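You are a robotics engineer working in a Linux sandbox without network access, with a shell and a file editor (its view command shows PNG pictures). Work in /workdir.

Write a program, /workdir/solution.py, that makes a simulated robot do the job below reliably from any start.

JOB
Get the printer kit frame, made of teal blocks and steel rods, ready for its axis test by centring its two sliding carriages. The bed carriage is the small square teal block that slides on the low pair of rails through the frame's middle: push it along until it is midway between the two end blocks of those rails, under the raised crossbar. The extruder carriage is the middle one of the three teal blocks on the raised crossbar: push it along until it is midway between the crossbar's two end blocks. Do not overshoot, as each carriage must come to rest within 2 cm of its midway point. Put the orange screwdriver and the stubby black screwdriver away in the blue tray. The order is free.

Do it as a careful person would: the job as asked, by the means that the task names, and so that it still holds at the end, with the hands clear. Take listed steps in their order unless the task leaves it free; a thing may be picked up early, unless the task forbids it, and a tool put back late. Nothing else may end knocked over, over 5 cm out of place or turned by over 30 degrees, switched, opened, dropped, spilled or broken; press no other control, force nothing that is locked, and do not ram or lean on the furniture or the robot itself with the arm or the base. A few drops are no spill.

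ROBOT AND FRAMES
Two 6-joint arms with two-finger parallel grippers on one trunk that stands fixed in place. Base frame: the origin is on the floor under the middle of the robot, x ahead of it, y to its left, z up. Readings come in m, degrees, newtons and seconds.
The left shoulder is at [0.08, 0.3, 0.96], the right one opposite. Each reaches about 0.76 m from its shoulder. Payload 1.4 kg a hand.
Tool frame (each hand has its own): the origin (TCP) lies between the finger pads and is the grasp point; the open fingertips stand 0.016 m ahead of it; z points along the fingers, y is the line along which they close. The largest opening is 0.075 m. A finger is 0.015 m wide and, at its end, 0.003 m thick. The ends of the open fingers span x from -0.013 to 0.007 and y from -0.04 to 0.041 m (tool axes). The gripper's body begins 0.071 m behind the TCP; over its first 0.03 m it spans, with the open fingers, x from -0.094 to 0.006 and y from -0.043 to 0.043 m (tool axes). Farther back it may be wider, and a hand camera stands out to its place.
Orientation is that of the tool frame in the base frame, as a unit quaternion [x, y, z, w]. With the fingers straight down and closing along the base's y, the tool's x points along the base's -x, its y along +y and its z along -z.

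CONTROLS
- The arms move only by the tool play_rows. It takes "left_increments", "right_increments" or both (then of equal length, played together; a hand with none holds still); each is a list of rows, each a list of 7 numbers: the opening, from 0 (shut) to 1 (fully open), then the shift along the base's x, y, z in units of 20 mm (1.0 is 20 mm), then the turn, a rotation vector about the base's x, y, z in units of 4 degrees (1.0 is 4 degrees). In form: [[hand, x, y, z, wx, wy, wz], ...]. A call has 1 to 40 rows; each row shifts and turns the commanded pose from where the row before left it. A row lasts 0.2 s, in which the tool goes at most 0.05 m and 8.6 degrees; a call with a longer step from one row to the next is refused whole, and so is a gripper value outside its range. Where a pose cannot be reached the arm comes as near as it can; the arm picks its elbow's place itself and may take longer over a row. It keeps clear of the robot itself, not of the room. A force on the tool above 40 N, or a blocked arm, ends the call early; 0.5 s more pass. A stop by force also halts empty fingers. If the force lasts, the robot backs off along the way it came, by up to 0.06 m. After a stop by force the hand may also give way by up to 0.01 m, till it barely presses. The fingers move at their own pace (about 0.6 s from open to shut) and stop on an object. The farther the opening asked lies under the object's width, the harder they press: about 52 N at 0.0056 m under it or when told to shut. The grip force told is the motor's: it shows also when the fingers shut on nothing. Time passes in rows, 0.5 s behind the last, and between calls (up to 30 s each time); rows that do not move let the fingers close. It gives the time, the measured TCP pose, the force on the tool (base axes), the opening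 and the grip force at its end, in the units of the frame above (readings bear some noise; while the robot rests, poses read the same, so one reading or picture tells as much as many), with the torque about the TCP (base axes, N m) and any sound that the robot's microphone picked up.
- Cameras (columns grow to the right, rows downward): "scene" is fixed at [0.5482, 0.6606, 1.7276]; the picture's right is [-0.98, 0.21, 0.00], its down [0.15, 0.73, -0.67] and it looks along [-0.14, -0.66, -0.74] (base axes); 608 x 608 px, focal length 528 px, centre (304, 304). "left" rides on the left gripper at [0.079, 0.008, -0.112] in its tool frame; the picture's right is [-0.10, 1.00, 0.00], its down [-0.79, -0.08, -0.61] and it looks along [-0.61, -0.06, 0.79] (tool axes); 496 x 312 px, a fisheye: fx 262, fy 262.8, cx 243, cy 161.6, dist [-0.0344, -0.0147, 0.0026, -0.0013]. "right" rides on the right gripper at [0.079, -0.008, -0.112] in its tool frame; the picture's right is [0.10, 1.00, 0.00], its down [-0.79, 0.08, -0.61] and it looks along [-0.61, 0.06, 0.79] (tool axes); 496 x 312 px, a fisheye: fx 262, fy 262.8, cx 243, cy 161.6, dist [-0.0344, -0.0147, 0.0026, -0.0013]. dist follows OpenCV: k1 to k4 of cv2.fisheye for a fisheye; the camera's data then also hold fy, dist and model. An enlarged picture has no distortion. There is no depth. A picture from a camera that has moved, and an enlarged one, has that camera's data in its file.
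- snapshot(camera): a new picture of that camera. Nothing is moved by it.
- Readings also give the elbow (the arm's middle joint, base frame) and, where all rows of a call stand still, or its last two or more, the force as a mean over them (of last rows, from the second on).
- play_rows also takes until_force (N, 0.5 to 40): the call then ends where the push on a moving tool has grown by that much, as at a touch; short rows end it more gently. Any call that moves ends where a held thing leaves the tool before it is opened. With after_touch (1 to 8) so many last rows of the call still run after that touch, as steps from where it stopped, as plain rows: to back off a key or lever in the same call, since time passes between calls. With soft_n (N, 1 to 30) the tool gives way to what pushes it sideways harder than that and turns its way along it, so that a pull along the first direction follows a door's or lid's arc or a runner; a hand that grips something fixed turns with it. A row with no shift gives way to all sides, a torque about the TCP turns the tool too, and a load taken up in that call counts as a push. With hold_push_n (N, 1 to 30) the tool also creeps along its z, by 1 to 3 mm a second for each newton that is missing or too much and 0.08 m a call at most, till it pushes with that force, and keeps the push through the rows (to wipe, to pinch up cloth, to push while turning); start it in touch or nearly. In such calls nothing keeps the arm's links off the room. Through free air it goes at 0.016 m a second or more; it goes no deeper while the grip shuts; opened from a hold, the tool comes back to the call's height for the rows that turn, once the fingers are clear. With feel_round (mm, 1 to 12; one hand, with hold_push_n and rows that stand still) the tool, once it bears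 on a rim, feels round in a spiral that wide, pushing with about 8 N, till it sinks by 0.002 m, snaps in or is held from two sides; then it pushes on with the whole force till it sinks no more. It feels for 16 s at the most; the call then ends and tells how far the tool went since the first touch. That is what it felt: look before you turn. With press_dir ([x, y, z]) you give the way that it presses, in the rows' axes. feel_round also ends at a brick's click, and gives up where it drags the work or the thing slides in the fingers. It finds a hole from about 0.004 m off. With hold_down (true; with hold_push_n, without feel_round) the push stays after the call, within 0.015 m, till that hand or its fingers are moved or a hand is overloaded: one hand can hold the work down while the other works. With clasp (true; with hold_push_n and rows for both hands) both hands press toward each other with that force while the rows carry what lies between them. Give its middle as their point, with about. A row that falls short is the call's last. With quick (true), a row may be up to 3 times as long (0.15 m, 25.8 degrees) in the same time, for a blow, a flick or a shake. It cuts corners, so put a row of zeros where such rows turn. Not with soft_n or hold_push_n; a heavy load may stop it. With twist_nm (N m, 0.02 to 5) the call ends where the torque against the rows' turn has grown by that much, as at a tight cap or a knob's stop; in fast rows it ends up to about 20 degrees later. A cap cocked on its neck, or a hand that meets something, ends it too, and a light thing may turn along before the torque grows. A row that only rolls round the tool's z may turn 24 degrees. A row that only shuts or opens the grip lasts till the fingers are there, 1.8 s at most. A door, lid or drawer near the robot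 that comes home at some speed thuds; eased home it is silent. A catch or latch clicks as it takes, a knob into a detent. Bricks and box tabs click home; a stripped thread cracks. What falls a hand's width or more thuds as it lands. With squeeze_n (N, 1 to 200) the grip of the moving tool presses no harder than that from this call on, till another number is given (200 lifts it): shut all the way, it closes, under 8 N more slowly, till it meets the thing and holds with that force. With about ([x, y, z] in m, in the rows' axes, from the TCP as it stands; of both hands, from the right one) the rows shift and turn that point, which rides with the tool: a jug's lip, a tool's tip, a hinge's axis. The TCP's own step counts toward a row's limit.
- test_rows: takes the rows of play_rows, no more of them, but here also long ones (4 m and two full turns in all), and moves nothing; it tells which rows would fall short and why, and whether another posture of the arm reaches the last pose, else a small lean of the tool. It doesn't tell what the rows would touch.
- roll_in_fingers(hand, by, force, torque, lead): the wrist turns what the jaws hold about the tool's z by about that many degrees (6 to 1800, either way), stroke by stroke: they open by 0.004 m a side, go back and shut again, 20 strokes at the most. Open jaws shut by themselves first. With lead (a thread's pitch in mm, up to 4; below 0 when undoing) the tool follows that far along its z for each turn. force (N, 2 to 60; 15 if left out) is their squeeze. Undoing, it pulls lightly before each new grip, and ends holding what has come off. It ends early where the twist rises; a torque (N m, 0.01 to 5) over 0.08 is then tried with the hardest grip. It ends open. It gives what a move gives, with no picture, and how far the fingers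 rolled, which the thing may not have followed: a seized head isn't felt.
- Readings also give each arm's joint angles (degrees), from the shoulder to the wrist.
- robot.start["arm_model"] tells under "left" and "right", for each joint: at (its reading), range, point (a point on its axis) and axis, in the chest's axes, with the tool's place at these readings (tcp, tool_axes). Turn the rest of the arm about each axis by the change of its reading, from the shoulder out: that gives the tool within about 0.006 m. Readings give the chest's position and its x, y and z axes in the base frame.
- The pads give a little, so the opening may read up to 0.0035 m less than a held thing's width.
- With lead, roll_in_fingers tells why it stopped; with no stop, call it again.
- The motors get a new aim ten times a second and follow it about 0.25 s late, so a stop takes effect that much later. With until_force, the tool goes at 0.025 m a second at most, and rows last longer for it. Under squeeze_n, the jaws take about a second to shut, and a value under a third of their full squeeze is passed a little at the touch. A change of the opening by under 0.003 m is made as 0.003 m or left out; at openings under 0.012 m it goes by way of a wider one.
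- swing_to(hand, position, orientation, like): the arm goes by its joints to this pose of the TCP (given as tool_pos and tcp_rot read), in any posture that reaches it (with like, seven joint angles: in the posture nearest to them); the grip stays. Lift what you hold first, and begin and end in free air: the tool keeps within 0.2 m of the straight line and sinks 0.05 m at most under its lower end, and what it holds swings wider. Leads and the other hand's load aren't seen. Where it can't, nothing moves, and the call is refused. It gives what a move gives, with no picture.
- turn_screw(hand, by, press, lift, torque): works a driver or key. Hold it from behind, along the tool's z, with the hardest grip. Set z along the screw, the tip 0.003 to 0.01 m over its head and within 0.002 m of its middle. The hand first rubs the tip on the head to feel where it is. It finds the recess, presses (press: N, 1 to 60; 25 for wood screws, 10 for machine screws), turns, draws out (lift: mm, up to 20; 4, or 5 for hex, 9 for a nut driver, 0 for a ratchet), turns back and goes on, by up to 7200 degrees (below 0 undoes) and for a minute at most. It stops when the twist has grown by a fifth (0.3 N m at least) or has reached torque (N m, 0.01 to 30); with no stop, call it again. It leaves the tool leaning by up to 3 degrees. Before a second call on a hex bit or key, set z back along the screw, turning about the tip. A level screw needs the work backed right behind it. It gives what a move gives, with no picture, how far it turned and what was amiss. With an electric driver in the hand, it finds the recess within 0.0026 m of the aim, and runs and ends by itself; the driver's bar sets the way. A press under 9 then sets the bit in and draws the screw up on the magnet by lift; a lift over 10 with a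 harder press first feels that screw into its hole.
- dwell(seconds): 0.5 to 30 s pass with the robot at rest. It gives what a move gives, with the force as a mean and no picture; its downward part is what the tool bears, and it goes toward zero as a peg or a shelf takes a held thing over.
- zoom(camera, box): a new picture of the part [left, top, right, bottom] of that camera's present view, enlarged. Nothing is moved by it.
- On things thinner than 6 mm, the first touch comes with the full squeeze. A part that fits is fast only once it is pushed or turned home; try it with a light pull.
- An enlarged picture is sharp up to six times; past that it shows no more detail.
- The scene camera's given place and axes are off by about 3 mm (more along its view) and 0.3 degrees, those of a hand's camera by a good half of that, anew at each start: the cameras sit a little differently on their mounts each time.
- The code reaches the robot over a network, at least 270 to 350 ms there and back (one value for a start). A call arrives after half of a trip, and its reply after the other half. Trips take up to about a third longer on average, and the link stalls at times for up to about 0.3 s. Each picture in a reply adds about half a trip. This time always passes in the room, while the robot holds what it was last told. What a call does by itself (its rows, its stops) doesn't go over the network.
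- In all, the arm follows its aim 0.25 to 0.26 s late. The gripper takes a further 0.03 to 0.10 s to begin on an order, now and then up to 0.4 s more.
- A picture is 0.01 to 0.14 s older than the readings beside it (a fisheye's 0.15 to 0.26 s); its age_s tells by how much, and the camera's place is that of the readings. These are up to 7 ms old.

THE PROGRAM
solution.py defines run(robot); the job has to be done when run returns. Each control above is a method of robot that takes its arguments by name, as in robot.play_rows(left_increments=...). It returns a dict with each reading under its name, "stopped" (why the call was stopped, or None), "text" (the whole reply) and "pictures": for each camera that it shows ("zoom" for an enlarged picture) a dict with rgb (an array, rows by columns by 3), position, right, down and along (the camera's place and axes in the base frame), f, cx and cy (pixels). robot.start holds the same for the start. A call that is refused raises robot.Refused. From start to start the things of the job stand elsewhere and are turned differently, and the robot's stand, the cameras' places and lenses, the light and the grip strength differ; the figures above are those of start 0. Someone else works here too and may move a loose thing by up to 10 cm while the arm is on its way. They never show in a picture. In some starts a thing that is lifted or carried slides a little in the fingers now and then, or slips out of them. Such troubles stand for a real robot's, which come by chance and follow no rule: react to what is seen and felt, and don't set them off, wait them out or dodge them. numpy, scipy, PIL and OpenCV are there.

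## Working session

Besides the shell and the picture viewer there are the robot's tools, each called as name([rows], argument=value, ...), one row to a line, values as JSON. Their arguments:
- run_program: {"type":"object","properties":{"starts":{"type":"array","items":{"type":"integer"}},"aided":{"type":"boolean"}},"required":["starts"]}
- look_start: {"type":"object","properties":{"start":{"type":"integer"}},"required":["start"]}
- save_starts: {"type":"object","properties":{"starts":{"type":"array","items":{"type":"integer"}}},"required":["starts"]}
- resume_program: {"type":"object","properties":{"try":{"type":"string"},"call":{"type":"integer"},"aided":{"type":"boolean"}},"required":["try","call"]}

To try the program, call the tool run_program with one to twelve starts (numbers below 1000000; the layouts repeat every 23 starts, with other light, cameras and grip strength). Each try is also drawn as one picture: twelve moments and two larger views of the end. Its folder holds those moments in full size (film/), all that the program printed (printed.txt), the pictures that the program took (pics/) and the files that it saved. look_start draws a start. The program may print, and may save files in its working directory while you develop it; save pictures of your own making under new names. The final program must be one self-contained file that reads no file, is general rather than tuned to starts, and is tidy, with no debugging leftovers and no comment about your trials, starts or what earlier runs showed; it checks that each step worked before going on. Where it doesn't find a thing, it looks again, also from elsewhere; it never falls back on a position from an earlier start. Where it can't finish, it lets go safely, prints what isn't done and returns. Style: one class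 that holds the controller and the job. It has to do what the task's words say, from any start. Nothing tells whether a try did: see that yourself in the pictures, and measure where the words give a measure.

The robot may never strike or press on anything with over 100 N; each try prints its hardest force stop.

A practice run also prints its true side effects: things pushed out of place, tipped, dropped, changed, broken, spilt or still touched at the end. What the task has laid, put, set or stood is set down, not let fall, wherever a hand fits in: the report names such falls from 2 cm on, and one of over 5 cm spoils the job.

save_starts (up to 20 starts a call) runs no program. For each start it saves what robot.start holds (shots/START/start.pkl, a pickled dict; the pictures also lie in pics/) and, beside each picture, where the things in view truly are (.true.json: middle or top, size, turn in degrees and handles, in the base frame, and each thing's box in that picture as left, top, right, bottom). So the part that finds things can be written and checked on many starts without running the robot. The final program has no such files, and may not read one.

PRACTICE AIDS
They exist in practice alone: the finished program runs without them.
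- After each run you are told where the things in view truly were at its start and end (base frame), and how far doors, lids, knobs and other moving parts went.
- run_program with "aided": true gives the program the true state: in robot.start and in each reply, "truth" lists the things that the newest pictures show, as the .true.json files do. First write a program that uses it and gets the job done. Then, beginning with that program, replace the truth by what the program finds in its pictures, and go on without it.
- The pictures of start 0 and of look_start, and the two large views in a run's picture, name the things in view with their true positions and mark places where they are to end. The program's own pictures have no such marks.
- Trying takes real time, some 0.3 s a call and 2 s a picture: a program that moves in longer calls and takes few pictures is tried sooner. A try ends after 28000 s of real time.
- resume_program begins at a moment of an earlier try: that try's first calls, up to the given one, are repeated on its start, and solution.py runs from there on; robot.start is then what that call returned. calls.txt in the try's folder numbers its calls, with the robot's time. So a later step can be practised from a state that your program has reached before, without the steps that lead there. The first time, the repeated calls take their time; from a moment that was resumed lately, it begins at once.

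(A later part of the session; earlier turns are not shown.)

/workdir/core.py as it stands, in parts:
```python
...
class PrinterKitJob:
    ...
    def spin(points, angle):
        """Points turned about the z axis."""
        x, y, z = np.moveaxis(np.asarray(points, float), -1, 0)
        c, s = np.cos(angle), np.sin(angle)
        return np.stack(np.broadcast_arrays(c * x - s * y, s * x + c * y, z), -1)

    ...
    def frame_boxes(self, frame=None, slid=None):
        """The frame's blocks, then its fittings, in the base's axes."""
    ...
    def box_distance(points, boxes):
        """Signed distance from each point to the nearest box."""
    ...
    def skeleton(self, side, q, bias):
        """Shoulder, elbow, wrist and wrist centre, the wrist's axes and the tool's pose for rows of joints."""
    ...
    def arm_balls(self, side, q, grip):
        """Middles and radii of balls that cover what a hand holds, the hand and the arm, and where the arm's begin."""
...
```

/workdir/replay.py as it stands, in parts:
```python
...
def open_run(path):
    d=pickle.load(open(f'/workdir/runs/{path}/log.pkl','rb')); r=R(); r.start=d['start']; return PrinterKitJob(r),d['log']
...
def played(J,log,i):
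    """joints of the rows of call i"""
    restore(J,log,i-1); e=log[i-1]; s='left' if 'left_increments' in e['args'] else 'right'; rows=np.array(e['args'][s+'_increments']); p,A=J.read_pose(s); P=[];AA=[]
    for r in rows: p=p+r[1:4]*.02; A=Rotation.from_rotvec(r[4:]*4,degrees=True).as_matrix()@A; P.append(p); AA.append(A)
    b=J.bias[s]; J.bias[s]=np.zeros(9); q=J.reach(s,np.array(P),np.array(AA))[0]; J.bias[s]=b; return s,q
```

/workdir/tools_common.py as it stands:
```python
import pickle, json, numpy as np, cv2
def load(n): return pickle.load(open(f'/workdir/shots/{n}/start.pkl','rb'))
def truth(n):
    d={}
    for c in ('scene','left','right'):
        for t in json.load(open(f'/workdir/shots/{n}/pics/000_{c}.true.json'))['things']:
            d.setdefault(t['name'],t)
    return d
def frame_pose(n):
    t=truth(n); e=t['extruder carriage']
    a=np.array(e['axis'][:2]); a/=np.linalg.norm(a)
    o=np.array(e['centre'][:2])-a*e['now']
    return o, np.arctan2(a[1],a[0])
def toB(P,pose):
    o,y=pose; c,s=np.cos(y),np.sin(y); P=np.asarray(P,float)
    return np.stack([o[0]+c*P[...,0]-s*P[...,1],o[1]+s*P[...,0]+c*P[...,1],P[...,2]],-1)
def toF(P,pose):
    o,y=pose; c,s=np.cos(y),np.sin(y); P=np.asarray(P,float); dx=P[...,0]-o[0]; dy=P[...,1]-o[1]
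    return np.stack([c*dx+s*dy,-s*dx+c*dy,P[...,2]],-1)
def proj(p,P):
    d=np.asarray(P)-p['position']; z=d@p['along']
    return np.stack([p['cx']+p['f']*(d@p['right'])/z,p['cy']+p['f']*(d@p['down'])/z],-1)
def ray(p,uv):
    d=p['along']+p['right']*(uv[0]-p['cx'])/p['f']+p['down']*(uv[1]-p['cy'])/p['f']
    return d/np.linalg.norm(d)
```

```bash
cd /workdir && cat src/00_head.py src/80_job.py src/55_search.py
```

```text
"""Centre the two carriages of the printer kit frame and put two screwdrivers in the blue tray.

The kit's parts are known by shape only; where they stand is fitted to the camera pictures.
Lengths are in metres and angles in radians unless a name says otherwise.
"""
import contextlib
import itertools

import cv2
import numpy as np
from scipy import linalg, ndimage
from scipy.spatial.transform import Rotation, Slerp

TABLE = 0.74
CLUTTER = TABLE + 0.04      # small things lie about up to this height
WORK, TALL = 0.38, TABLE + 0.25     # farther than this from the work, unknown things may stand up to that height
UP = np.array([0.0, 0.0, 1.0])
SIDES = ("left", "right")
CORNERS = np.array(list(itertools.product((-1, 1), repeat=3)))

# A box is (middle x, y, z, half size x, y, z, turn about z).  The frame's own x runs along the
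# crossbar and its y points to the side with the motors.  Carriages are listed at their midway points.
BLOCKS = np.array([
    [0.0066, -0.0188, 0.8238, 0.0375, 0.0367, 0.0192, 0.053],   # bed carriage
    [0.0103, -0.0119, 1.0313, 0.0376, 0.0230, 0.0369, 0.0],     # extruder carriage
    [-0.0040, 0.1873, 0.8222, 0.0386, 0.0399, 0.0204, 0.052],   # ends of the bed rails
    [0.0174, -0.2249, 0.8239, 0.0361, 0.0430, 0.0176, 0.051],
    [-0.1851, -0.0116, 1.0283, 0.0429, 0.0224, 0.0351, 0.0],    # ends of the crossbar
    [0.2063, -0.0122, 1.0282, 0.0435, 0.0218, 0.0357, 0.0],
    [-0.2026, -0.0349, 1.2133, 0.0187, 0.0382, 0.0390, -0.01],  # tops of the uprights
    [0.2364, -0.0342, 1.2106, 0.0181, 0.0375, 0.0380, 0.0],
    [-0.2013, -0.0323, 0.8165, 0.0182, 0.0381, 0.0398, 0.0],    # bottoms of the uprights
    [0.2380, -0.0356, 0.8186, 0.0183, 0.0380, 0.0390, 0.01],
    [-0.2073, 0.1659, 0.7806, 0.0192, 0.0385, 0.0422, 0.015],   # feet
    [0.2371, 0.1527, 0.7791, 0.0184, 0.0381, 0.0408, 0.037],
    [-0.1784, -0.2510, 0.7784, 0.0187, 0.0381, 0.0400, 0.023],
    [0.2563, -0.2515, 0.7803, 0.0180, 0.0373, 0.0400, 0.035],
])
FITTINGS = np.array([
    [0.0135, 0.0355, 1.0244, 0.0285, 0.0275, 0.0290, 0.0],      # extruder motor
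    [0.0103, -0.0120, 1.0764, 0.0050, 0.0050, 0.0100, 0.0],     # extruder screw
    [-0.1900, 0.0320, 1.0295, 0.0280, 0.0245, 0.0280, 0.0],     # crossbar motor
    [-0.0040, 0.1950, 0.7830, 0.0280, 0.0280, 0.0200, 0.052],   # bed motor
    [-0.1730, -0.0330, 0.8150, 0.0120, 0.0220, 0.0220, 0.0],    # motors of the uprights
    [0.1980, -0.0330, 0.8150, 0.0230, 0.0220, 0.0220, 0.0],
    [-0.2010, -0.0335, 1.0350, 0.0070, 0.0270, 0.2300, 0.0],    # uprights
    [0.2370, -0.0335, 1.0350, 0.0070, 0.0270, 0.2300, 0.0],
    [-0.2010, -0.0540, 1.0285, 0.0120, 0.0150, 0.0300, 0.0],    # their sleeves
    [0.2370, -0.0540, 1.0285, 0.0120, 0.0150, 0.0300, 0.0],
    [0.0170, -0.0110, 1.2430, 0.2200, 0.0060, 0.0060, 0.0],     # top rod
    [0.0110, -0.0135, 1.0285, 0.1600, 0.0060, 0.0260, 0.0],     # crossbar
    [0.0069, -0.0202, 0.8240, 0.0260, 0.1700, 0.0060, 0.052],   # bed rails
    [-0.0060, 0.2330, 0.8210, 0.0150, 0.0100, 0.0050, 0.052],   # belt screws
    [0.0100, 0.1725, 0.8110, 0.2860, 0.0045, 0.0045, -0.011],   # cross rods
    [0.0380, -0.2400, 0.8110, 0.2400, 0.0060, 0.0045, 0.0],
    [-0.1950, -0.0450, 0.7970, 0.0060, 0.1800, 0.0060, 0.056],  # side rods
    [0.2460, -0.0450, 0.7970, 0.0060, 0.1800, 0.0060, 0.056],
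    [-0.1900, 0.0350, 0.9150, 0.0100, 0.0150, 0.0900, 0.0],     # hanging motor lead
])
# rides: the boxes that slide with it.  part and size: the middle (from the block's) and half size of what is
# pushed.  touch: the point of the shut fingers that is aimed at the height and depth of aim on that part.
CARRIAGES = {
    "bed carriage": dict(
        index=0, ends=[2, 3], rides=[0], axis=np.array([-0.052, 0.9986, 0.0]), travel=0.125,
        part=np.zeros(3), size=BLOCKS[0, 3:6], aim=np.array([0.0, 0.0, 0.0085]),
        touch=np.array([-0.003, 0.0, 0.016]), dips=range(35, 71, 7), with_tips=True),
    "extruder carriage": dict(
        index=1, ends=[4, 5], rides=[len(BLOCKS), 1, len(BLOCKS) + 1], axis=np.array([1.0, 0.0, 0.0]), travel=0.11,
        part=np.array([0.003, 0.047, -0.006]), size=np.array([0.030, 0.0275, 0.008]), aim=np.array([0.0, 0.0275, 0.0]),
        touch=np.array([0.007, 0.0, -0.012]), dips=range(-8, 25, 8), with_tips=False),
}
ROUNDING = 0.004

# profile: (distance from the butt, radius).  hold: the best grip point, which a screwdriver's pose refers to.
# grips: how far from there it may be gripped.  handle: the length that has the colour.  certain: how well it
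# must have fitted some view before it is gripped, since other things have that colour too.
SCREWDRIVERS = {
    "orange screwdriver": dict(
        profile=np.array([(0.0, 0.0055), (0.0035, 0.0075), (0.018, 0.0082), (0.035, 0.0076), (0.050, 0.005),
                          (0.057, 0.0058), (0.065, 0.003), (0.066, 0.002), (0.112, 0.002)]),
        hold=0.028, grips=np.array([-0.01, 0.0, 0.01, 0.05, 0.07]), colour="orange", handle=0.0535, certain=0.6),
    "stubby black screwdriver": dict(
        profile=np.array([(0.0, 0.010), (0.003, 0.0118), (0.016, 0.0128), (0.028, 0.0114), (0.039, 0.009),
                          (0.046, 0.0095), (0.054, 0.0035), (0.056, 0.0022), (0.072, 0.0022)]),
        hold=0.019, grips=np.array([-0.008, 0.0, 0.008, 0.026, 0.046]), colour="dark", handle=0.054, certain=0.72),
}
CELL = 0.001                # of the maps in which screwdrivers are sought
FAINT = 32                  # a faint edge's change of log brightness for each metre
RIM_PROBES = 60
TRAY = np.array([0.065, 0.060, 0.014])    # half size
TRAY_WALL, TRAY_FLOOR = 0.003, 0.004
TRAY_NAME = "blue tray"

# The robot's own stand: the plate that bears the arms, its column and the mast.
STAND = np.array([
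    [0.04, 0.0, 0.82, 0.122, 0.433, 0.032, 0.0],
    [0.0, 0.0, 0.40, 0.08, 0.08, 0.41, 0.0],
    [0.0, 0.0, 1.25, 0.04, 0.04, 0.38, 0.0],
])
PEDESTAL = 0.073            # the radius of an arm's foot
# Balls round a hand, in the tool's axes, that the robot itself keeps off its stand and the arms' feet.
GUARDED = np.array([(0.0, -0.036, 0.009, 0.015), (0.0, 0.036, 0.009, 0.015), (-0.038, 0.0, -0.068, 0.066),
                    (0.083, 0.0, -0.12, 0.025), (-0.039, 0.0, -0.153, 0.042)])
LITTER = np.array([[0.0, 0.0, TABLE, 2.0, 2.0, 0.02, 0.0]])    # the flat things that may lie anywhere
FINGERTIP_BALLS = 12
FINGER_BALLS = 24
UPPER_ARM_BALLS = 7
JOINT_WEIGHTS = np.array([1.3, 1.3, 1.1, 0.7, 0.5, 0.35])    # roughly how far each joint sweeps the hand
# An arm's bias is what its six joints' readings and its base's place are off by: how much that may be at
# first, and how much it may change from one look or posture to the next.
BIAS_DOUBT = np.diag([0.008, 0.008, 0.010, 0.045, 0.020, 0.035, 0.008, 0.005, 0.005]) ** 2
BIAS_DRIFT = np.diag([0.002, 0.002, 0.002, 0.005, 0.005, 0.005, 0.0015, 0.0015, 0.0015]) ** 2
SCENE_DOUBT = np.diag([0.004, 0.004, 0.004, 0.003, 0.003, 0.003]) ** 2    # of the scene camera's turn and place
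HOVER = 0.06                # how far above a grasp the hand stops to look
CARRY = 0.042               # how high a screwdriver is carried where nothing is in the way
LANE = 0.012                # the spacing of the ways by which it may be carried
STROKE = 0.0375             # of each finger
SNUG, RELEASE = 0.002, 0.004    # how far each finger stands off a screwdriver just before gripping, and to let go
TOUCH = 3                   # newtons with which a hand feels for the table or the tray's floor
LEANS = np.radians(list(itertools.product((0, -20, 20), (0, -14, 14), [0])))    # of a hand that lays one down
PARKED = np.radians([90, 7, 104, 69, 0, 0])     # the left arm's joints, swung out of the way
HAND_EYE = np.array([0.079, 0.0, -0.112])       # a hand camera's place in the tool's axes
HAND_GAZE = np.array([-0.35, 0.0, 0.937])       # the middle of what it sees past the fingers
RUN_UP = 0.014              # the gap between fingers and carriage before a push
CENTRED = 0.008             # a carriage this near its midway point is left alone
TOLERATED = 0.016           # and this near it is in place, even allowing for the cameras' error
SURE, LIKELY = 0.67, 0.47   # how well a shape must fit: to be believed anywhere, or where it is expected
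LOOKS, ATTEMPTS = 22, 8     # at most, for one search and for one screwdriver

    # ---------------------------------------------------------------- the job

    def find_frame(self):
        """Find the printer frame and its carriages: with the scene camera, or else with a hand's."""
        for name in ("scene", "scene", *SIDES):
            found = self.locate_frame(self.snapshot(name))
            if found and found["met"] > max(40, 0.4 * found["due"]):
                self.frame, self.slid = found["frame"], found["slid"]
                if name == "scene":
                    self.scene_error = self.scene_error + found["error"]
                return
        raise Unfinished("the printer frame was not found")

    def run(self):
        """Do each step, then go over them all again until a round finds every one in order."""
        try:
            self.find_frame()
        except Unfinished as reason:
            print(f"Nothing is done: {reason}.")
            return
        steps = [(name, self.centre) for name in CARRIAGES] + [(name, self.put_away) for name in SCREWDRIVERS]
        for rounds in range(3):
            undone = {}
            for name, step in steps:
                try:
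                    step(name)
                except Unfinished as reason:
                    undone[name] = reason
            if rounds and not undone:
                break
        if not self.park(*SIDES):
            undone["clearing the hands"] = "an arm could not be swung aside"
        for name, reason in undone.items():
            print(f"Not done: {name}: {reason}.")
        if not undone:
            print("Both carriages are centred and both screwdrivers lie in the blue tray.")

    # ---------------------------------------------------------------- searching the table

    def find(self, view, name, spot, reach):
        """The pose at which the named thing best fits a view near spot, how well, and the tray's fit."""
        if name == TRAY_NAME:
            return self.find_tray(view, spot, reach)
        return *self.find_tool(view, SCREWDRIVERS[name], spot, reach), None

    def credit(self, name, pose):
        """How much more, or less, a find at pose deserves to be believed for what is known already."""
        if pose is None:
            return 0.0
        if name != TRAY_NAME and self.box_distance(np.r_[pose[:2], TABLE + 0.008], self.other_tools(name)) < 0.004:
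            return -0.03
        if name in self.poses and np.hypot(*(pose - self.poses[name])[:2]) < 0.03:
            turned = name != TRAY_NAME and abs(np.cos(pose[2] - self.poses[name][2])) < 0.8
            return SURE - LIKELY + (-0.08 if turned else 0.07 * self.in_tray(name))
        if name in self.certain:
            return 0.08 * self.bump(pose, self.hints[name], 0.12)
        return -0.15 * sum(self.bump(pose, decoy, 0.04) for decoy in self.decoys)

    def spot(self, view, name, spot):
        """Seek a thing in a view, where it is expected and then round spot; its best pose and that pose's merit.

        A pose that is sure enough is noted; what lies in the tray goes along with the tray.
        """
        expected = self.poses.get(name)
        finds = [] if expected is None else [self.find(view, name, expected, 0.02)]
        if not finds or finds[0][1] < SURE:
            finds.append(self.find(view, name, spot, 0.14))
        pose, fitness, fit = max(finds, key=lambda found: found[1] + self.credit(name, found[0]))
        merit = fitness + self.credit(name, pose)
        if merit > SURE:
            if name == TRAY_NAME:
                self.take_over(view, fit)
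                for inside in filter(self.in_tray, SCREWDRIVERS):
                    self.poses[inside] = self.poses[inside] + (pose - expected) * [1, 1, 0]
            elif fitness > SCREWDRIVERS[name]["certain"]:
                self.certain.add(name)
            self.poses[name] = self.hints[name] = pose
        return pose, merit

    def in_tray(self, name):
        """Whether both ends of a screwdriver are known to lie within the tray."""
        if name == TRAY_NAME or name not in self.poses or TRAY_NAME not in self.poses:
            return False
        ends = self.placed(self.tool_balls(SCREWDRIVERS[name])[[0, -1], :3], self.poses[name]) + (TABLE + 0.01) * UP
        return bool((self.box_distance(ends, self.tray_box(self.poses[TRAY_NAME])) < 0).all())

    def table_cells(self, name):
        """Points of the table within reach, and how likely the named thing is to lie at each."""
        ahead, aside = np.arange(0.17, 0.75, 0.02), np.arange(-0.7, 0.71, 0.02)
        cells = np.array(list(itertools.product(ahead, aside, [TABLE + 0.01])))
        near = np.min([np.hypot(*(cells - arm["base"]).T[:2]) for arm in self.arms.values()], axis=0) < 0.66
        cells = cells[near & (self.beyond_work(cells) < 0)]
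        gap = self.box_distance(cells, self.frame_boxes()[2:len(BLOCKS)])
        inside = (np.abs(self.spin(cells - np.r_[self.frame[:2], 0], -self.frame[2])[:, :2]) < 0.2).all(1)
        chance = np.exp(-gap / 0.12) * (gap > 0.01) * np.where(inside, 0.2, 1.0)
        if name in self.hints:
            chance = 0.02 * chance + self.bump(cells, self.hints[name], 0.07)
        for decoy in self.decoys:
            chance *= 1 - 0.9 * self.bump(cells, decoy, 0.05)
        return cells, chance

    @staticmethod
    def bump(cells, spot, width):
        return np.exp(-((cells[..., :2] - spot[:2]) ** 2).sum(-1) / (2 * width ** 2))

    @staticmethod
    def likeliest_square(cells, chance, reach):
        """The middle of the square of cells with the greatest chance, and which cells lie in it."""
        within = (np.abs(cells[:, None, :2] - cells[:, :2]) < reach).all(2)
        best = (within @ chance).argmax()
        return cells[best], within[best]

    def vantage(self, cells, chance, sides, least_dip):
        """The arm and joints from which a hand camera sees the likeliest cells, and those cells.

        Only lines of sight that dip by least_dip degrees count.
        """
        boxes, options, count = np.vstack([self.frame_boxes(), STAND]), [], 3000
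        for side in sides:
            turns = self.random.uniform((0, 100 + least_dip, 0), (360, 180, 360), (count, 3))
            axes = Rotation.from_euler("ZYZ", turns, degrees=True).as_matrix()
            eyes = cells[self.random.choice(len(cells), count, p=chance / chance.sum())]
            eyes = eyes - self.random.uniform(0.21, 0.3, (count, 1)) * (axes @ HAND_GAZE)
            joints, slack = self.reach(side, eyes - axes @ HAND_EYE, axes)
            able = np.flatnonzero(slack > 0.2)
            for pick in able[self.clearance(side, joints[able]) > 0.04][:150]:
                rays = cells - eyes[pick]
                seen = self.unit(rays @ axes[pick] * [1, 0.45, 1]) @ HAND_GAZE > 0.965
                seen &= (np.linalg.norm(rays, axis=1) < 0.33) & (self.unit(rays)[:, 2] < -np.sin(np.radians(least_dip)))
                seen[seen] = self.ray_entry(eyes[pick], cells[seen], boxes).min(1) > 1
                options.append((chance[seen].sum(), side, joints[pick], seen))
        if not options:
            raise Unfinished("no place to look from")
        return max(options, key=lambda option: option[0])[1:]

    def search(self, name):
        """Find a thing on the table: in enlarged scene pictures while they promise enough, then through the hands."""
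        if not self.hold:
            self.park(*SIDES)
        cells, chance = self.table_cells(name)
        whole = self.snapshot("scene")
        in_scene = self.in_sight(whole, cells, self.frame_boxes())
        if name == TRAY_NAME:
            chance *= 0.02 + self.sample(whole["blue"], self.project(whole, cells), 0)
        lure = np.ones(len(cells))
        for _ in range(LOOKS):
            spot, square = self.likeliest_square(cells, chance * in_scene, 0.12)
            if (chance * in_scene)[square].sum() > 0.07 * chance.sum():
                view, seen = self.zoom(cells[square], 0.05), square & in_scene
                in_scene &= ~square
            else:
                sides = [self.hold["side"]] if self.hold else SIDES
                side, joints, seen = self.vantage(cells, chance * lure, sides, 45)
                self.park(self.other(side))
                self.travel(side, joints)
                view = self.sight_frame(side)
                spot, square = self.likeliest_square(cells, chance * lure * seen, 0.12)
                in_scene[:] = False
                lure[seen & square] = 1
            pose, merit = self.spot(view, name, spot)
            if merit > SURE:
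                return
            chance[seen & square] *= 0.1
            if merit > LIKELY:
                weight = (15 if view["name"] == "scene" else 5) * np.exp((merit - LIKELY) / 0.08)
                lure = np.maximum(lure, weight * self.bump(cells, pose, 0.025))
        self.poses.pop(name, None)
        raise Unfinished(f"the {name} was not found")

    def sight(self, side, *names):
        """Look for things below a hand, and search for those it does not see.

        Returns whether all lie where they were expected, with the hand still over them.
        """
        view, expected, joints = self.sight_frame(side), dict(self.poses), self.joints(side)
        for name in [name for name in names if self.spot(view, name, self.hints[name])[1] <= SURE]:
            self.search(name)
        strayed = [name not in expected or np.hypot(*(self.poses[name] - expected[name])[:2]) > 0.025 for name in names]
        return not any(strayed) and np.abs(self.joints(side) - joints).max() < 0.05
```

```bash
cd /workdir && sed -n 110,175p runs/026_start218/trace.txt | cut -c1-200; sed -n 88,97p runs/026_start218/calls.txt | cut -c1-250
```

```text
 91 CARRY [249, 266, 762]
 92 UNFINISHED the left arm was stopped on its way (stopped in row 26 (left hand): the arm was blocked (hand on something outside); the commanded pose is now the measured one)
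 92   sweep l 35 zmax 867 open 4 t 207
 92 CARRY [428, 2, 758]
 93   sweep l 49 zmax 874 open 4 t 214
 93 travel l [387, 9, 809] t 214
 93   carried cpu 2.0
 93 LAY [398, 33, 321] [428, 2, 758] [ 0.48  0.11 -0.87] tray [242, 252, 116]
 94   glide l [26, -10, -23] off [-1, 3, 5] z 791 F [-6, 6, 2] 
 95   glide l [1, -3, -5] off [1, 3, 3] z 789 F [-1, 2, 4] 
 96   glide l [12, 0, -26] off [2, 1, 0] z 763 F [-3, 3, 4] 
 97   glide l [-2, -1, 0] off [2, 0, 0] z 763 F [-1, 1, 4] 
 98   touch l [0, 0, 0] z 762 F [-4, 4, 6] 2.4 
 99 grip l 0.19 13 0.1
100   glide l [-29, -5, 54] off [0, -5, -20] z 794 F [4, -4, -2] 
101   glide l [0, 5, 20] off [-5, 2, -3] z 811 F [0, 2, -2] 
101 GRASP orange screwdriver left [ 0.16  0.49 -0.86] -1.0 [45, -6, 10] 2 0.32 [-0.16 -0.49  0.86] stopover None cpu 1.2
102 grip l 0.32 24 0.0
103 travel l [405, -18, 820] t 231
104 sight l 24/173 d1.6[6, -4, 0] sd[5, 3, 3] slid[-2, 4]+-[3.3, 4.0] sh[-6, -4, 2] tw[-0.6, -1.1, 2.3]
104 tool l orange [398, 33] 0.02 [393, 44, 310] 0.54
104 tool l orange [398, 33] 0.14 [393, 44, 310] 0.54
105   glide l [-16, 13, -11] off [1, 0, -8] z 801 F [4, -6, -2] 
106   glide l [-1, 0, 8] off [-1, 0, 0] z 809 F [2, -3, -1] 
107 sight l 21/181 d0.2[0, -1, 0] sd[4, 3, 2] slid[-1, 4]+-[3.6, 4.0] sh[-6, -4, 3] tw[-0.7, -1.0, 2.3]
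107 tool l orange [393, 44] 0.02 [394, 44, 308] 0.72
108   glide l [16, 5, -27] off [1, -7, 15] z 797 F [0, -1, 3] 
109   glide l [-1, 7, -15] off [-1, 0, -2] z 780 F [1, 0, 2] 
110 sight l 27/176 d0.5[2, -2, 2] sd[4, 3, 2] slid[-1, 4]+-[3.4, 4.0] sh[-6, -4, 3] tw[-0.8, -1.0, 2.3]
110 tool l orange [394, 44] 0.02 [396, 45, 311] 0.69
111   glide l [18, 8, -17] off [-3, 0, 0] z 763 F [-4, 5, 4] 
112   glide l [3, 0, 0] off [-3, 0, 0] z 763 F [-4, 2, 3] 
113   touch l [0, 0, 0] z 763 F [-6, 3, 7] 3.0 
114 grip l 0.11 8 0.1
115   touch l [0, 0, 0] z 759 F [-4, 4, 6] 1.9 
116 grip l 0.0 4 57.0
117   glide l [-25, -8, 35] off [-1, 7, -23] z 771 F [2, -2, -2] 
118   glide l [1, -7, 23] off [-3, 1, -2] z 792 F [4, -4, -3] 
118 CARRY [262, 243, 765]
119   sweep l 33 zmax 819 open 4 t 263
119   carried cpu 2.0
120 sight l 20/46 d3.7[7, 4, 2] sd[7, 8, 8] slid[-2, 4]+-[4.0, 4.0] sh[-4, -1, 0] tw[-0.8, -1.0, 2.7]
120 tray l [242, 252] [232, 251, 115] 0.81 [0, 0, -2]
121   glide l [-14, 1, -6] off [0, 0, -1] z 807 F [5, -1, -2] 
122 sight l 12/44 d2.9[9, -1, 0] sd[9, 8, 7] slid[-2, 4]+-[4.0, 4.0] sh[-4, -1, -2] tw[-0.8, -1.1, 2.7]
122 tray l [232, 251] [232, 251, 115] 0.83 [0, 0, 0]
122 LAY [210, 263, 337] [251, 241, 765] [-0.    0.18 -0.98] tray [232, 251, 115]
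123   glide l [0, 0, -9] off [2, -1, 4] z 801 F [0, 1, 2] 
124   glide l [-2, 1, -4] off [-2, 1, -1] z 797 F [0, 1, 2] 
125   glide l [2, -1, -26] off [2, -2, -1] z 770 F [-2, 3, 2] 
126   glide l [-2, 2, 1] off [-2, 1, -2] z 768 F [3, -2, -1] 
127   touch l [2, -1, -4] z 764 F [0, 1, 4] 2.5 
128 grip l 0.18 14 0.1
129   glide l [-2, 0, 61] off [-8, 3, -6] z 817 F [0, 0, -3] 
130   glide l [8, -3, 6] off [0, -1, 0] z 824 F [-1, 1, -2] 
131 sight l 23/44 d4.2[10, 4, 1] sd[7, 8, 7] slid[-2, 4]+-[4.0, 4.0] sh[6, 3, -1] tw[-1.8, -2.5, -1.1]
131 tray l [232, 251] [244, 254, 118] 0.82 [1, -1, -1]
131 tool l orange [222, 265] 0.02 [212, 275, 333] 0.62
131 tool l orange [210, 263] 0.14 [213, 274, 334] 0.62
131 PUT_AWAY stubby black screwdriver t 279
131 SEARCH blue tray t 279
132 travel l [56, 569, 951] t 286
134 tray s [244, 254] [242, 252, 116] 0.93 [0, 0, 1]
134 SEARCH stubby black screwdriver t 286
136 tool s dark [350, 100] 0.14 [456, 78, 122] 0.45
137 tool s dark [550, 320] 0.14 [543, 446, 321] 0.48
88 193.1 s play_rows
89 194.6 s play_rows
90 196.3 s play_rows
91 197.7 s play_rows
92 206.9 s play_rows
93 214.1 s play_rows
94 215.7 s play_rows
95 216.9 s play_rows
96 218.4 s play_rows
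97 219.6 s play_rows
```

```bash
cd /workdir && cat src/40_vision.py
```

```text
    # ---------------------------------------------------------------- cameras

    def camera(self, picture):
        """A picture's colours with its camera's place and lens."""
        return dict(self.colours(picture["rgb"]), rgb=picture["rgb"], eye=np.array(picture["position"], float),
                    axes=np.array([picture[name] for name in ("right", "down", "along")], float).T,
                    focal=np.array([picture["f"], picture.get("fy", picture["f"])]),
                    middle=np.array([picture["cx"], picture["cy"]]),
                    dist=picture["dist"] if picture.get("model") == "fisheye" else None)

    def view(self, name, picture):
        """A picture of the named camera, taken from where that truly is, and where the arms were.

        effect gives the camera's turn and shift for each error that it may still have; doubt is their covariance.
        """
        view = dict(self.camera(picture), name=name, effect=np.eye(6), arms=(np.zeros((0, 3)), []))
        if name == "scene":
            view = self.nudged(dict(view, pivot=view["eye"], doubt=SCENE_DOUBT), self.scene_error)
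        else:
            (tcp, axes), (true_tcp, true_axes) = self.read_pose(name), self.pose(name)
            error = np.r_[Rotation.from_matrix(true_axes @ axes.T).as_rotvec(), true_tcp - tcp]
            view = self.nudged(dict(view, pivot=tcp), error)
            view.update(effect=self.bias_effect(name), doubt=self.bias_doubt[name])
        middles, radii = [], []
        for side in SIDES:
            balls, sizes, _ = self.arm_balls(side, self.joints(side)[None], self.state[side + "_opening"] / 2 / STROKE)
            keep = np.linalg.norm(balls[0] - view["eye"], axis=1) > 0.05
            middles.append(balls[0, keep])
            radii.append(sizes[keep] + (0.002 if side == name else 0.008))
        return dict(view, arms=(np.vstack(middles), np.concatenate(radii)))

    def snapshot(self, name):
        return self.view(name, self.robot.snapshot(camera=name)["pictures"][name])

    @staticmethod
    def project(view, points):
        """Pixel positions of points; those behind the camera land far outside the picture."""
        local = (points - view["eye"]) @ view["axes"]
        flat = local[..., :2] / np.maximum(local[..., 2:], 1e-4)
        if view["dist"] is not None:
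            radius = np.maximum(np.linalg.norm(flat, axis=-1, keepdims=True), 1e-9)
            angle = np.arctan(radius)
            bent = angle * np.polyval(np.r_[view["dist"][::-1], 1.0], angle ** 2)
            flat = flat * np.where(angle < 1.25, bent / radius, 1e3)
        return view["middle"] + view["focal"] * flat

    @staticmethod
    def sample(image, pixels, outside=np.nan):
        """A one-channel image's values at pixel positions."""
        return ndimage.map_coordinates(image, [pixels[..., 1] - 0.5, pixels[..., 0] - 0.5], order=1, cval=outside)

    def top_view(self, view, image, height, corner, shape, cell):
        """The image as it falls on a level plane: a grid from corner on, rows along x (nan where unseen)."""
        x, y = np.meshgrid(*[corner[i] + cell * np.arange(shape[i]) for i in (0, 1)], indexing="ij")
        return self.sample(image, self.project(view, np.stack([x, y, np.full(x.shape, height)], -1)))

    @staticmethod
    def nudged(view, error):
        """The view with its camera turned about its pivot and shifted as an error would have it."""
        change = view["effect"] @ error
        rotation = Rotation.from_rotvec(change[:3]).as_matrix()

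        def moved(points):
            return view["pivot"] + (points - view["pivot"]) @ rotation.T + change[3:]

        arms = view["arms"] if view["name"] == "scene" else (moved(view["arms"][0]), view["arms"][1])
        return dict(view, axes=rotation @ view["axes"], eye=moved(view["eye"]), pivot=moved(view["pivot"]), arms=arms)

    @staticmethod
    def colours(rgb):
        """How surely each pixel is teal, blue or orange (0 to 1) against the picture's own greys, and how black."""
        level = np.log(cv2.GaussianBlur(rgb.astype(np.float32), (0, 0), 0.7) + 12)
        cool, deep = level[..., 1] - level[..., 0], level[..., 2] - level[..., 1]
        grey = (np.abs(cool + 0.02) < 0.12) & (np.abs(deep + 0.08) < 0.2) & (np.abs(level[..., 1] - 4.75) < 0.55)
        if grey.any():
            cool, deep = cool - np.median(cool[grey]), deep - np.median(deep[grey])

        def ramp(values, low, high):
            return np.clip((values - low) / (high - low), 0, 1)

        teal = ramp(cool, 0.06, 0.22) * ramp(deep - 0.4 * cool, 0.2, 0.12) * ramp(deep, -0.15, -0.05)
        blue = ramp(cool, 0.08, 0.22) * ramp(deep - 0.3 * cool, 0.1, 0.2)
        orange = ramp(deep, -0.2, -0.45) * ramp(cool, -0.02, -0.1) * ramp(deep - 0.9 * cool, 0.0, -0.15)
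        glowing = ramp(deep, -0.25, -0.5) * ramp(level[..., 0], 4.6, 5.1)
        return dict(teal=teal, blue=blue, orange=orange, dark=-level.max(-1) - 0.7 * (teal + blue) - 1.2 * glowing)

    # ---------------------------------------------------------------- fitting outlines

    def box_outline(self, boxes, eye):
        """Points on the outlines of rounded boxes: each one's box, its place in that box and the outward normal."""
        owners, places, normals = [], [], []
        for index, box in enumerate(boxes):
            seen_from, core = self.spin(eye - box[:3], -box[6]), box[3:6] - ROUNDING
            for along, first, second in itertools.product(range(3), (-1, 1), (-1, 1)):
                across = [(along + 1) % 3, (along + 2) % 3]
                corner = core[across] * (first, second)
                sight = seen_from[across] - corner
                outward = self.unit(np.array([-sight[1], sight[0]]))
                outward *= 1 if outward[0] * first > 0 else -1
                if outward[1] * second < 0:
                    continue
                for step in np.linspace(-1, 1, int(core[along] / 0.004) + 1):
                    place, normal = np.zeros(3), np.zeros(3)
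                    place[along] = step * (core[along] - 0.004)
                    place[across], normal[across] = corner + ROUNDING * outward, outward
                    owners.append(index)
                    places.append(place)
                    normals.append(normal)
        return np.array(owners), np.array(places), np.array(normals)

    def on_boxes(self, boxes, owners, places):
        return boxes[owners, :3] + self.spin(places, boxes[owners, 6])

    def find_edges(self, image, pixels, outward, reach):
        """Where the image falls from 1 to 0 along each outward line (pixels per metre), and whether it does."""
        blur = max(0.002, 1.5 / np.median(np.linalg.norm(outward, axis=1)))
        steps = np.arange(-int(4 * reach / blur) - 4, int(4 * reach / blur) + 5) * blur / 4
        profile = self.sample(image, pixels[:, None] + outward[:, None] * steps[:, None])
        fall = np.nan_to_num(ndimage.correlate1d(profile, np.r_[np.ones(4), 0, -np.ones(4)] / 4, axis=1))[:, 4:-4]
        steps = steps[4:-4]
        best = (np.minimum(fall, 0.6) + 0.5 * fall - 0.5 * (steps / reach) ** 2).argmax(1)
        found = (fall[np.arange(len(best)), best] > 0.45) & (best > 0) & (best < len(steps) - 1)
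        return pixels + outward * steps[best, None], found

    def fit_outline(self, image, outline, doubt, reaches, unknowns):
        """Fit unknowns, which are 0 but for the given covariance, so that an outline meets the edges of the image.

        outline(unknowns) picks the points in sight and returns a function that gives their pixels
        for any unknowns, pushed outward by a given length.  The result holds the unknowns, their
        remaining covariance, the number of points that met an edge and the number that should have.
        """
        normal = prior = np.linalg.inv(doubt)
        for reach in reaches:
            draw = outline(unknowns)
            pixels = draw(unknowns, 0.0)
            if len(pixels) < 8:
                return unknowns, doubt, 0, len(pixels)
            outward = (draw(unknowns, 0.001) - pixels) * 1000
            edges, found = self.find_edges(image, pixels, outward, reach)
            across = outward / (outward ** 2).sum(1, keepdims=True)
            slopes = np.stack([((draw(unknowns + step, 0.0) - pixels) * across).sum(1) / 1e-4
                               for step in np.eye(len(doubt)) * 1e-4], 1)
            gaps, change = ((edges - pixels) * across).sum(1), np.zeros(len(doubt))
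            noise = max(0.0015, reach / 4)
            for _ in range(6):
                weights = found / (1 + ((gaps - slopes @ change) / noise) ** 2) ** 2 / (2 * noise) ** 2
                normal = slopes.T @ (slopes * weights[:, None]) + prior
                change = np.linalg.solve(normal, slopes.T @ (weights * gaps) - prior @ unknowns)
            unknowns = unknowns + change
        return unknowns, np.linalg.inv(normal), (found & (np.abs(gaps - slopes @ change) < 0.002)).sum(), len(pixels)

    def in_sight(self, view, points, boxes):
        """Which points lie in the picture with neither one of the boxes nor the robot in front of them."""
        pixels = self.project(view, points)
        seen = ((pixels > 4) & (pixels < np.array(view["rgb"].shape[1::-1]) - 4)).all(1)
        seen &= self.ray_entry(view["eye"], points, np.vstack([boxes, STAND])).min(1) > 0.98
        sight = points - view["eye"]
        for middle, radius in zip(*view["arms"]):
            part = np.clip(sight @ (middle - view["eye"]) / (sight ** 2).sum(1), 0, 1)
            seen &= np.linalg.norm(view["eye"] + part[:, None] * sight - middle, axis=1) > radius
        return seen

    def fit_boxes(self, view, colour, arrange, drawn, spread, reaches, error=0.0):
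        """Fit a change, with the given spreads, of boxes of one colour to a view, along with the camera's error.

        arrange(change) gives all boxes: the first drawn ones have the colour, the others only hide things.
        """
        count = len(spread)

        def outline(unknowns):
            moved, boxes = self.nudged(view, unknowns[count:]), arrange(unknowns[:count])
            owners, places, normals = self.box_outline(boxes[:drawn], moved["eye"])
            points = self.on_boxes(boxes, owners, places + 0.003 * normals)
            keep = self.in_sight(moved, points, boxes)
            keep &= np.isinf(self.ray_entry(moved["eye"], points, boxes[:drawn])).all(1)

            def draw(trial, push):
                on_edges = self.on_boxes(arrange(trial[:count]), owners[keep], (places + push * normals)[keep])
                return self.project(self.nudged(view, trial[count:]), on_edges)
            return draw

        doubt = linalg.block_diag(np.diag(spread) ** 2, view["doubt"])
        start = np.r_[np.zeros(count), error + np.zeros(len(view["doubt"]))]
        unknowns, doubt, met, due = self.fit_outline(view[colour], outline, doubt, reaches, start)
        return dict(change=unknowns[:count], spread=np.sqrt(np.diag(doubt))[:count], error=unknowns[count:],
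                    doubt=doubt[count:, count:], met=met, due=due, score=met - 0.3 * due,
                    good=met >= max(20, 0.5 * due))

    def fit_frame(self, view, frame, slid, spread, reaches, error=0.0):
        """Fit the teal blocks to a view.  The spreads are those of the frame's pose (3) and of the carriages (2)."""
        fit = self.fit_boxes(view, "teal", lambda change: self.frame_boxes(frame + change[:3], slid + change[3:]),
                             len(BLOCKS), spread, reaches, error)
        return dict(fit, frame=frame + fit["change"][:3], slid=slid + fit["change"][3:])

    # ---------------------------------------------------------------- finding the frame

    def frame_guesses(self, view):
        """Frame poses at which the fixed blocks fall on teal pixels, best first."""
        cell, corner, size, pad = 0.01, np.array([-0.2, -1.0]), (140, 200), 40
        teal = cv2.GaussianBlur(view["teal"], (0, 0), view["focal"][0] / 200)
        layers = [np.nan_to_num(self.top_view(view, teal - 0.25, block[2], corner - pad * cell,
                                              np.add(size, 2 * pad), cell)) for block in BLOCKS[2:]]
        angles = np.radians(np.arange(0, 360, 3))
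        scores = np.zeros((len(angles),) + size)
        for score, angle in zip(scores, angles):
            for layer, (i, j, _) in zip(layers, np.round(self.spin(BLOCKS[2:, :3], angle) / cell).astype(int) + pad):
                score += layer[i:i + size[0], j:j + size[1]]
        peaks = np.argwhere((scores == ndimage.maximum_filter(scores, 7, mode="wrap")) & (scores > 0.6 * scores.max()))
        peaks = sorted(peaks, key=lambda peak: -scores[tuple(peak)])[:5]
        return [np.r_[corner + cell * peak[1:], angles[peak[0]]] for peak in peaks]

    def carriage_guesses(self, view, frame):
        """For each carriage, the place on its rails where its outline best parts teal from other colours."""
        teal, guesses = view["teal"], np.zeros(2)
        for carriage in CARRIAGES.values():
            ways, scores = np.arange(-carriage["travel"], carriage["travel"], 0.004), []
            for way in ways:
                boxes = self.frame_boxes(frame, np.full(2, way))
                own = boxes[[carriage["index"]]]
                owners, places, normals = self.box_outline(own, view["eye"])
                inside, outside = (self.on_boxes(own, owners, places + push * normals) for push in (-0.005, 0.005))
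                free = np.isinf(self.ray_entry(view["eye"], inside, boxes[2:len(BLOCKS)])).all(1)
                inside, outside = (self.sample(teal, self.project(view, points), 0) for points in (inside, outside))
                scores.append(((inside - outside) * free).mean())
            guesses[carriage["index"]] = ways[np.argmax(scores)]
        return guesses

    def locate_frame(self, view):
        """Search a view for the frame: fit it from each guess, then from round the best; the best fit, or None."""
        def fit_from(guess):
            return self.fit_frame(view, guess, self.carriage_guesses(view, guess), [0.03, 0.03, 0.1, 0.02, 0.02],
                                  (0.045, 0.035, 0.025, 0.018, 0.012, 0.008, 0.005, 0.004))

        fits = [fit_from(guess) for guess in self.frame_guesses(view)]
        if not fits:
            return None
        best = max(fits, key=lambda fit: fit["score"])["frame"]
        fits += [fit_from(best + [x, y, 0]) for x, y in itertools.product((-0.02, 0, 0.02), repeat=2)]
        return max(fits, key=lambda fit: fit["score"])

    def rough_errors(self, view):
        """The two errors of a hand camera, bred from random ones, that best lay the blocks on the teal pixels."""
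        boxes = self.frame_boxes()
        owners, places, normals = self.box_outline(boxes[:len(BLOCKS)], view["eye"])
        inside, outside = (self.on_boxes(boxes, owners, places + push * normals) for push in (-0.008, 0.008))
        seen = np.flatnonzero(self.in_sight(view, outside, boxes))[::2]
        root = np.linalg.cholesky(view["doubt"])
        best = np.zeros((1, len(root)))
        for brood, size in ((2500, 1.2), (25, 0.5), (25, 0.3), (25, 0.2)):
            parents = best.repeat(brood, 0)
            draws = np.vstack([best, parents + size * self.random.normal(size=parents.shape)])
            changes = draws @ (view["effect"] @ root).T
            rotations = Rotation.from_rotvec(changes[:, :3]).as_matrix()
            within, beyond = (self.sample(view["teal"], self.project(
                view, view["pivot"] + (points[seen] - view["pivot"] - changes[:, None, 3:]) @ rotations), 0)
                for points in (inside, outside))
            best = draws[np.argsort((beyond - within).sum(1) + 0.003 * len(seen) * (draws ** 2).sum(1))[:30]]
        return best[:2] @ root.T

    def register(self, view, slid, play):
        """Fit a view's camera and the carriages to the frame, with a wide search where a near one is not enough."""
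        spread, reaches = [1e-5, 1e-5, 1e-5, play, play], (0.02, 0.014, 0.01, 0.006, 0.004, 0.003)
        fit = self.fit_frame(view, self.frame, slid, spread, reaches)
        if view["name"] != "scene" and fit["met"] < 0.75 * fit["due"]:
            wide = dict(view, doubt=view["doubt"] + BIAS_DOUBT + 4 * BIAS_DRIFT)
            for error in self.rough_errors(wide):
                rival = self.fit_frame(wide, self.frame, slid, spread, reaches[1:], error)
                fit = rival if rival["score"] > fit["score"] + 4 else fit
        return fit

    def take_over(self, view, fit):
        """Learn an arm's bias from a good fit to the view of its camera, and correct that view."""
        if fit["good"] and view["name"] != "scene":
            self.bias[view["name"]] = self.bias[view["name"]] + fit["error"]
            self.bias_doubt[view["name"]] = fit["doubt"] + BIAS_DRIFT
            view.update(self.nudged(view, fit["error"]), doubt=fit["doubt"])

    def sight_frame(self, side):
        """Look through a hand's camera and learn from the frame where that hand truly is."""
        view = self.snapshot(side)
        fit = self.register(view, self.slid, 0.004)
        self.take_over(view, fit)
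        return dict(view, shows_frame=fit["good"])

    def gauge(self, view, carriage):
        """Measure a carriage's way from its midway point; returns whether the view shows it well enough."""
        index = carriage["index"]
        fit = self.register(view, self.slid, 0.012)
        guess = self.carriage_guesses(self.nudged(view, fit["error"] * fit["good"]), self.frame)[index]
        if abs(guess - fit["slid"][index]) > 0.006:
            rival = self.register(view, np.where(np.arange(2) == index, guess, self.slid), 0.012)
            fit = rival if rival["score"] > fit["score"] + 2 else fit
        if not fit["good"] or fit["spread"][3 + index] > 0.004:
            return False
        self.take_over(view, fit)
        self.slid[index] = fit["slid"][index]
        return True

    def zoom(self, points, margin=0.03):
        """An enlarged scene picture of the place where the points are."""
        whole = self.camera(self.robot.start["pictures"]["scene"])
        size = min(whole["rgb"].shape[:2])
        pixels = self.project(whole, np.reshape(points, (-1, 3))).clip(0, size)
        low, high = pixels.min(0), pixels.max(0)
        border = margin * whole["focal"][0] / np.linalg.norm(np.reshape(points, (-1, 3)).mean(0) - whole["eye"])
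        width = int(np.clip((high - low).max() + 2 * border, size / 5, size))
        left, top = np.clip((low + high - width) / 2, 0, size - width).astype(int).tolist()
        reply = self.robot.zoom(camera="scene", box=[left, top, left + width, top + width])
        return self.view("scene", reply["pictures"]["zoom"])
```

```bash
cd /workdir && export OMP_NUM_THREADS=1 && cat > /tmp/t218.py <<'E'
import sys; sys.path.insert(0,'/workdir')
from replay import *
J,log=open_run('026_start218')
for call in (92,93):
    s,q=played(J,log,call)
    J.hold=log[call-1]['hold']; J.grip=dict(log[call-1]['grip'])
    print('call',call,'frame',J.frame, np.degrees(J.frame[2]), 'bias',J.bias[s])
    boxes=J.frame_boxes()
    balls,radii,hand=J.arm_balls(s,q,J.grip[s])
    nb=len(J.hold['balls'])
    for r in range(len(q)):
        d=np.stack([J.box_distance(balls[r],boxes[[k]])-radii for k in range(len(boxes))],1)
        def b(sl,off):
            x=d[sl]; i,k=np.unravel_index(x.argmin(),x.shape); return f'{x.min()*1000:5.0f} ball{i+off:3d} box{k:3d}'
        tcp=J.skeleton(s,q[r][None],J.bias[s])
        F=J.spin(tcp['tcp'][0]-np.r_[J.frame[:2],0],-J.frame[2])
        print(r,(tcp['tcp'][0]*1000).round(),(F[:2]*1000).round(),tcp['axes'][0][:,2].round(2),'| held',b(slice(0,nb),0),'| fing',b(slice(nb,nb+24),nb),'| hand',b(slice(nb+24,hand),nb+24),'| arm',b(slice(hand,None),hand))
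    e=log[call-1]['reply']; print({k:v for k,v in e.items() if k.startswith('left') or k=='stopped'})
    if call==92: print(e['text'][:600])
    break
E
python3 /tmp/t218.py
```

```text
call 92 frame [0.71  0.081 0.787] 45.06538820737608 bias [-0.007 -0.    -0.004 -0.013 -0.013  0.042 -0.009 -0.001 -0.   ]
0 [400.  -1. 798.] [-277.  161.] [ 0.51  0.14 -0.85] | held    12 ball  4 box 28 | fing    -0 ball 20 box 28 | hand    53 ball 43 box 28 | arm   114 ball 55 box 16
1 [394.  -4. 809.] [-283.  163.] [ 0.51  0.14 -0.85] | held     1 ball  4 box 28 | fing     3 ball 16 box 28 | hand    66 ball 43 box 28 | arm   119 ball 55 box 16
2 [395.  -4. 828.] [-283.  162.] [ 0.47  0.12 -0.88] | held    -1 ball  4 box 28 | fing     5 ball 12 box 28 | hand    82 ball 43 box 28 | arm   107 ball 55 box 16
3 [407.  11. 847.] [-264.  164.] [ 0.46  0.13 -0.88] | held    15 ball  4 box 28 | fing    17 ball 11 box 28 | hand    73 ball 35 box 16 | arm    84 ball 55 box 16
4 [413.  32. 863.] [-245.  175.] [ 0.43  0.16 -0.89] | held    27 ball  8 box 10 | fing    28 ball 12 box 10 | hand    61 ball 35 box 16 | arm    60 ball 55 box 16
5 [406.  48. 865.] [-239.  191.] [ 0.4   0.19 -0.9 ] | held    28 ball  8 box 10 | fing    28 ball 11 box 10 | hand    70 ball 53 box 16 | arm    53 ball 55 box 16
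6 [397.  62. 866.] [-234.  208.] [ 0.36  0.22 -0.9 ] | held    28 ball  8 box 10 | fing    28 ball 11 box 10 | hand    76 ball 53 box 16 | arm    50 ball 55 box 16
7 [391.  72. 867.] [-232.  219.] [ 0.4   0.28 -0.87] | held    31 ball  7 box 10 | fing    31 ball 11 box 10 | hand    88 ball 53 box 16 | arm    62 ball 55 box 16
8 [386.  81. 860.] [-229.  229.] [ 0.45  0.34 -0.83] | held    27 ball  7 box 10 | fing    29 ball  9 box 10 | hand    95 ball 42 box 28 | arm    76 ball 55 box 16
9 [376.  87. 850.] [-232.  240.] [ 0.49  0.39 -0.78] | held    22 ball  8 box 10 | fing    30 ball  9 box 10 | hand    86 ball 42 box 28 | arm    95 ball 55 box 16
10 [366.  92. 840.] [-236.  251.] [ 0.49  0.42 -0.76] | held    22 ball  8 box 10 | fing    36 ball 13 box 10 | hand    81 ball 39 box 28 | arm   106 ball 55 box 16
11 [362. 100. 831.] [-232.  260.] [ 0.41  0.4  -0.82] | held    28 ball  8 box 10 | fing    39 ball 17 box 10 | hand    77 ball 39 box 28 | arm    93 ball 55 box 16
12 [365. 113. 822.] [-221.  266.] [ 0.32  0.38 -0.87] | held    36 ball  8 box 10 | fing    39 ball 17 box 10 | hand    65 ball 39 box 10 | arm    77 ball 55 box 16
13 [362. 122. 813.] [-217.  275.] [ 0.23  0.35 -0.91] | held    47 ball  8 box 10 | fing    40 ball 21 box 10 | hand    55 ball 39 box 10 | arm    73 ball 55 box 16
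14 [355. 134. 809.] [-213.  288.] [ 0.17  0.35 -0.92] | held    63 ball  8 box 10 | fing    46 ball 25 box 10 | hand    53 ball 36 box 10 | arm    80 ball 55 box 16
15 [347. 148. 810.] [-209.  304.] [ 0.13  0.36 -0.92] | held    84 ball  8 box 10 | fing    58 ball 25 box 10 | hand    59 ball 36 box 10 | arm    93 ball 55 box 16
16 [338. 163. 811.] [-205.  320.] [ 0.08  0.38 -0.92] | held   105 ball  8 box 10 | fing    74 ball 25 box 10 | hand    67 ball 33 box 10 | arm   103 ball 55 box 10
17 [330. 177. 811.] [-201.  337.] [ 0.04  0.39 -0.92] | held   126 ball  8 box 10 | fing    92 ball 25 box 10 | hand    78 ball 36 box 10 | arm   101 ball 55 box 10
18 [321. 191. 812.] [-197.  353.] [-0.01  0.4  -0.92] | held   146 ball  7 box 10 | fing   108 ball 27 box 10 | hand    92 ball 36 box 10 | arm   101 ball 55 box 10
19 [313. 206. 813.] [-192.  369.] [-0.05  0.41 -0.91] | held   161 ball  2 box 10 | fing   125 ball 27 box 10 | hand   106 ball 39 box 10 | arm   104 ball 55 box 10
20 [304. 220. 813.] [-188.  385.] [-0.1   0.41 -0.91] | held   172 ball  1 box 10 | fing   140 ball 29 box 10 | hand   119 ball 42 box 10 | arm   109 ball 55 box 10
21 [296. 235. 814.] [-184.  401.] [-0.15  0.41 -0.9 ] | held   182 ball  0 box 10 | fing   155 ball 29 box 10 | hand   132 ball 42 box 10 | arm   117 ball 55 box 10
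22 [287. 249. 815.] [-180.  417.] [-0.19  0.41 -0.89] | held   191 ball  0 box 10 | fing   170 ball 29 box 10 | hand   146 ball 42 box 10 | arm   116 ball 55 box  2
23 [279. 263. 815.] [-176.  434.] [-0.24  0.41 -0.88] | held   200 ball  0 box 10 | fing   185 ball 29 box 10 | hand   153 ball 54 box 10 | arm   117 ball 55 box  2
24 [261. 272. 805.] [-182.  452.] [-0.29  0.4  -0.87] | held   212 ball  0 box 10 | fing   201 ball 29 box 10 | hand   154 ball 54 box 10 | arm   121 ball 55 box  2
25 [249. 266. 804.] [-194.  456.] [-0.29  0.4  -0.87] | held   217 ball  0 box 10 | fing   205 ball 29 box 10 | hand   160 ball 54 box 10 | arm   129 ball 55 box  2
{'stopped': 'stopped in row 26 (left hand): the arm was blocked (hand on something outside); the commanded pose is now the measured one', 'left_tool_pos': [0.3915, 0.1714, 0.8407], 'left_tcp_rot': [-0.637, 0.766, -0.057, 0.067], 'left_ft_force': [0.3, 0.2, 1.4], 'left_torque': [-0.07, -0.06, 0.02], 'left_opening': 0.0037, 'left_grip_force': 57.1, 'left_joint angles': [15.3, 16.7, 0.0, 119.3, 34.3, 92.5, 94.6], 'left_elbow': [0.1521, 0.2751, 1.2131], "left joints allow a turn about the tool's z of": [220.0, -20.0]}
clock: 206.9
left_tool_pos: [0.3915, 0.1714, 0.8407]
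left_tcp_rot: [-0.637, 0.766, -0.057, 0.067]
left_ft_force: [0.3, 0.2, 1.4]
left_torque: [-0.07, -0.06, 0.02]
left_opening: 0.0037
left_grip_force: 57.1
left_joint angles: [15.3, 16.7, 0.0, 119.3, 34.3, 92.5, 94.6]
left_elbow: [0.1521, 0.2751, 1.2131]
right_tool_pos: [0.0603, -0.5567, 0.9508]
right_tcp_rot: [0.706, 0.708, -0.002, 0.001]
right_ft_force: [0.5, -0.2, -0.3]
right_torque: [-0.01, -0.03, -0.01]
right_opening: 0.075
right_grip_force: 0.1
right_joint angles: [-89.9, 6.4, 0.0, 104.4, 69.0, 90.1, -0.1]
right_elbow: [0.0601, -0.3488, 1
```

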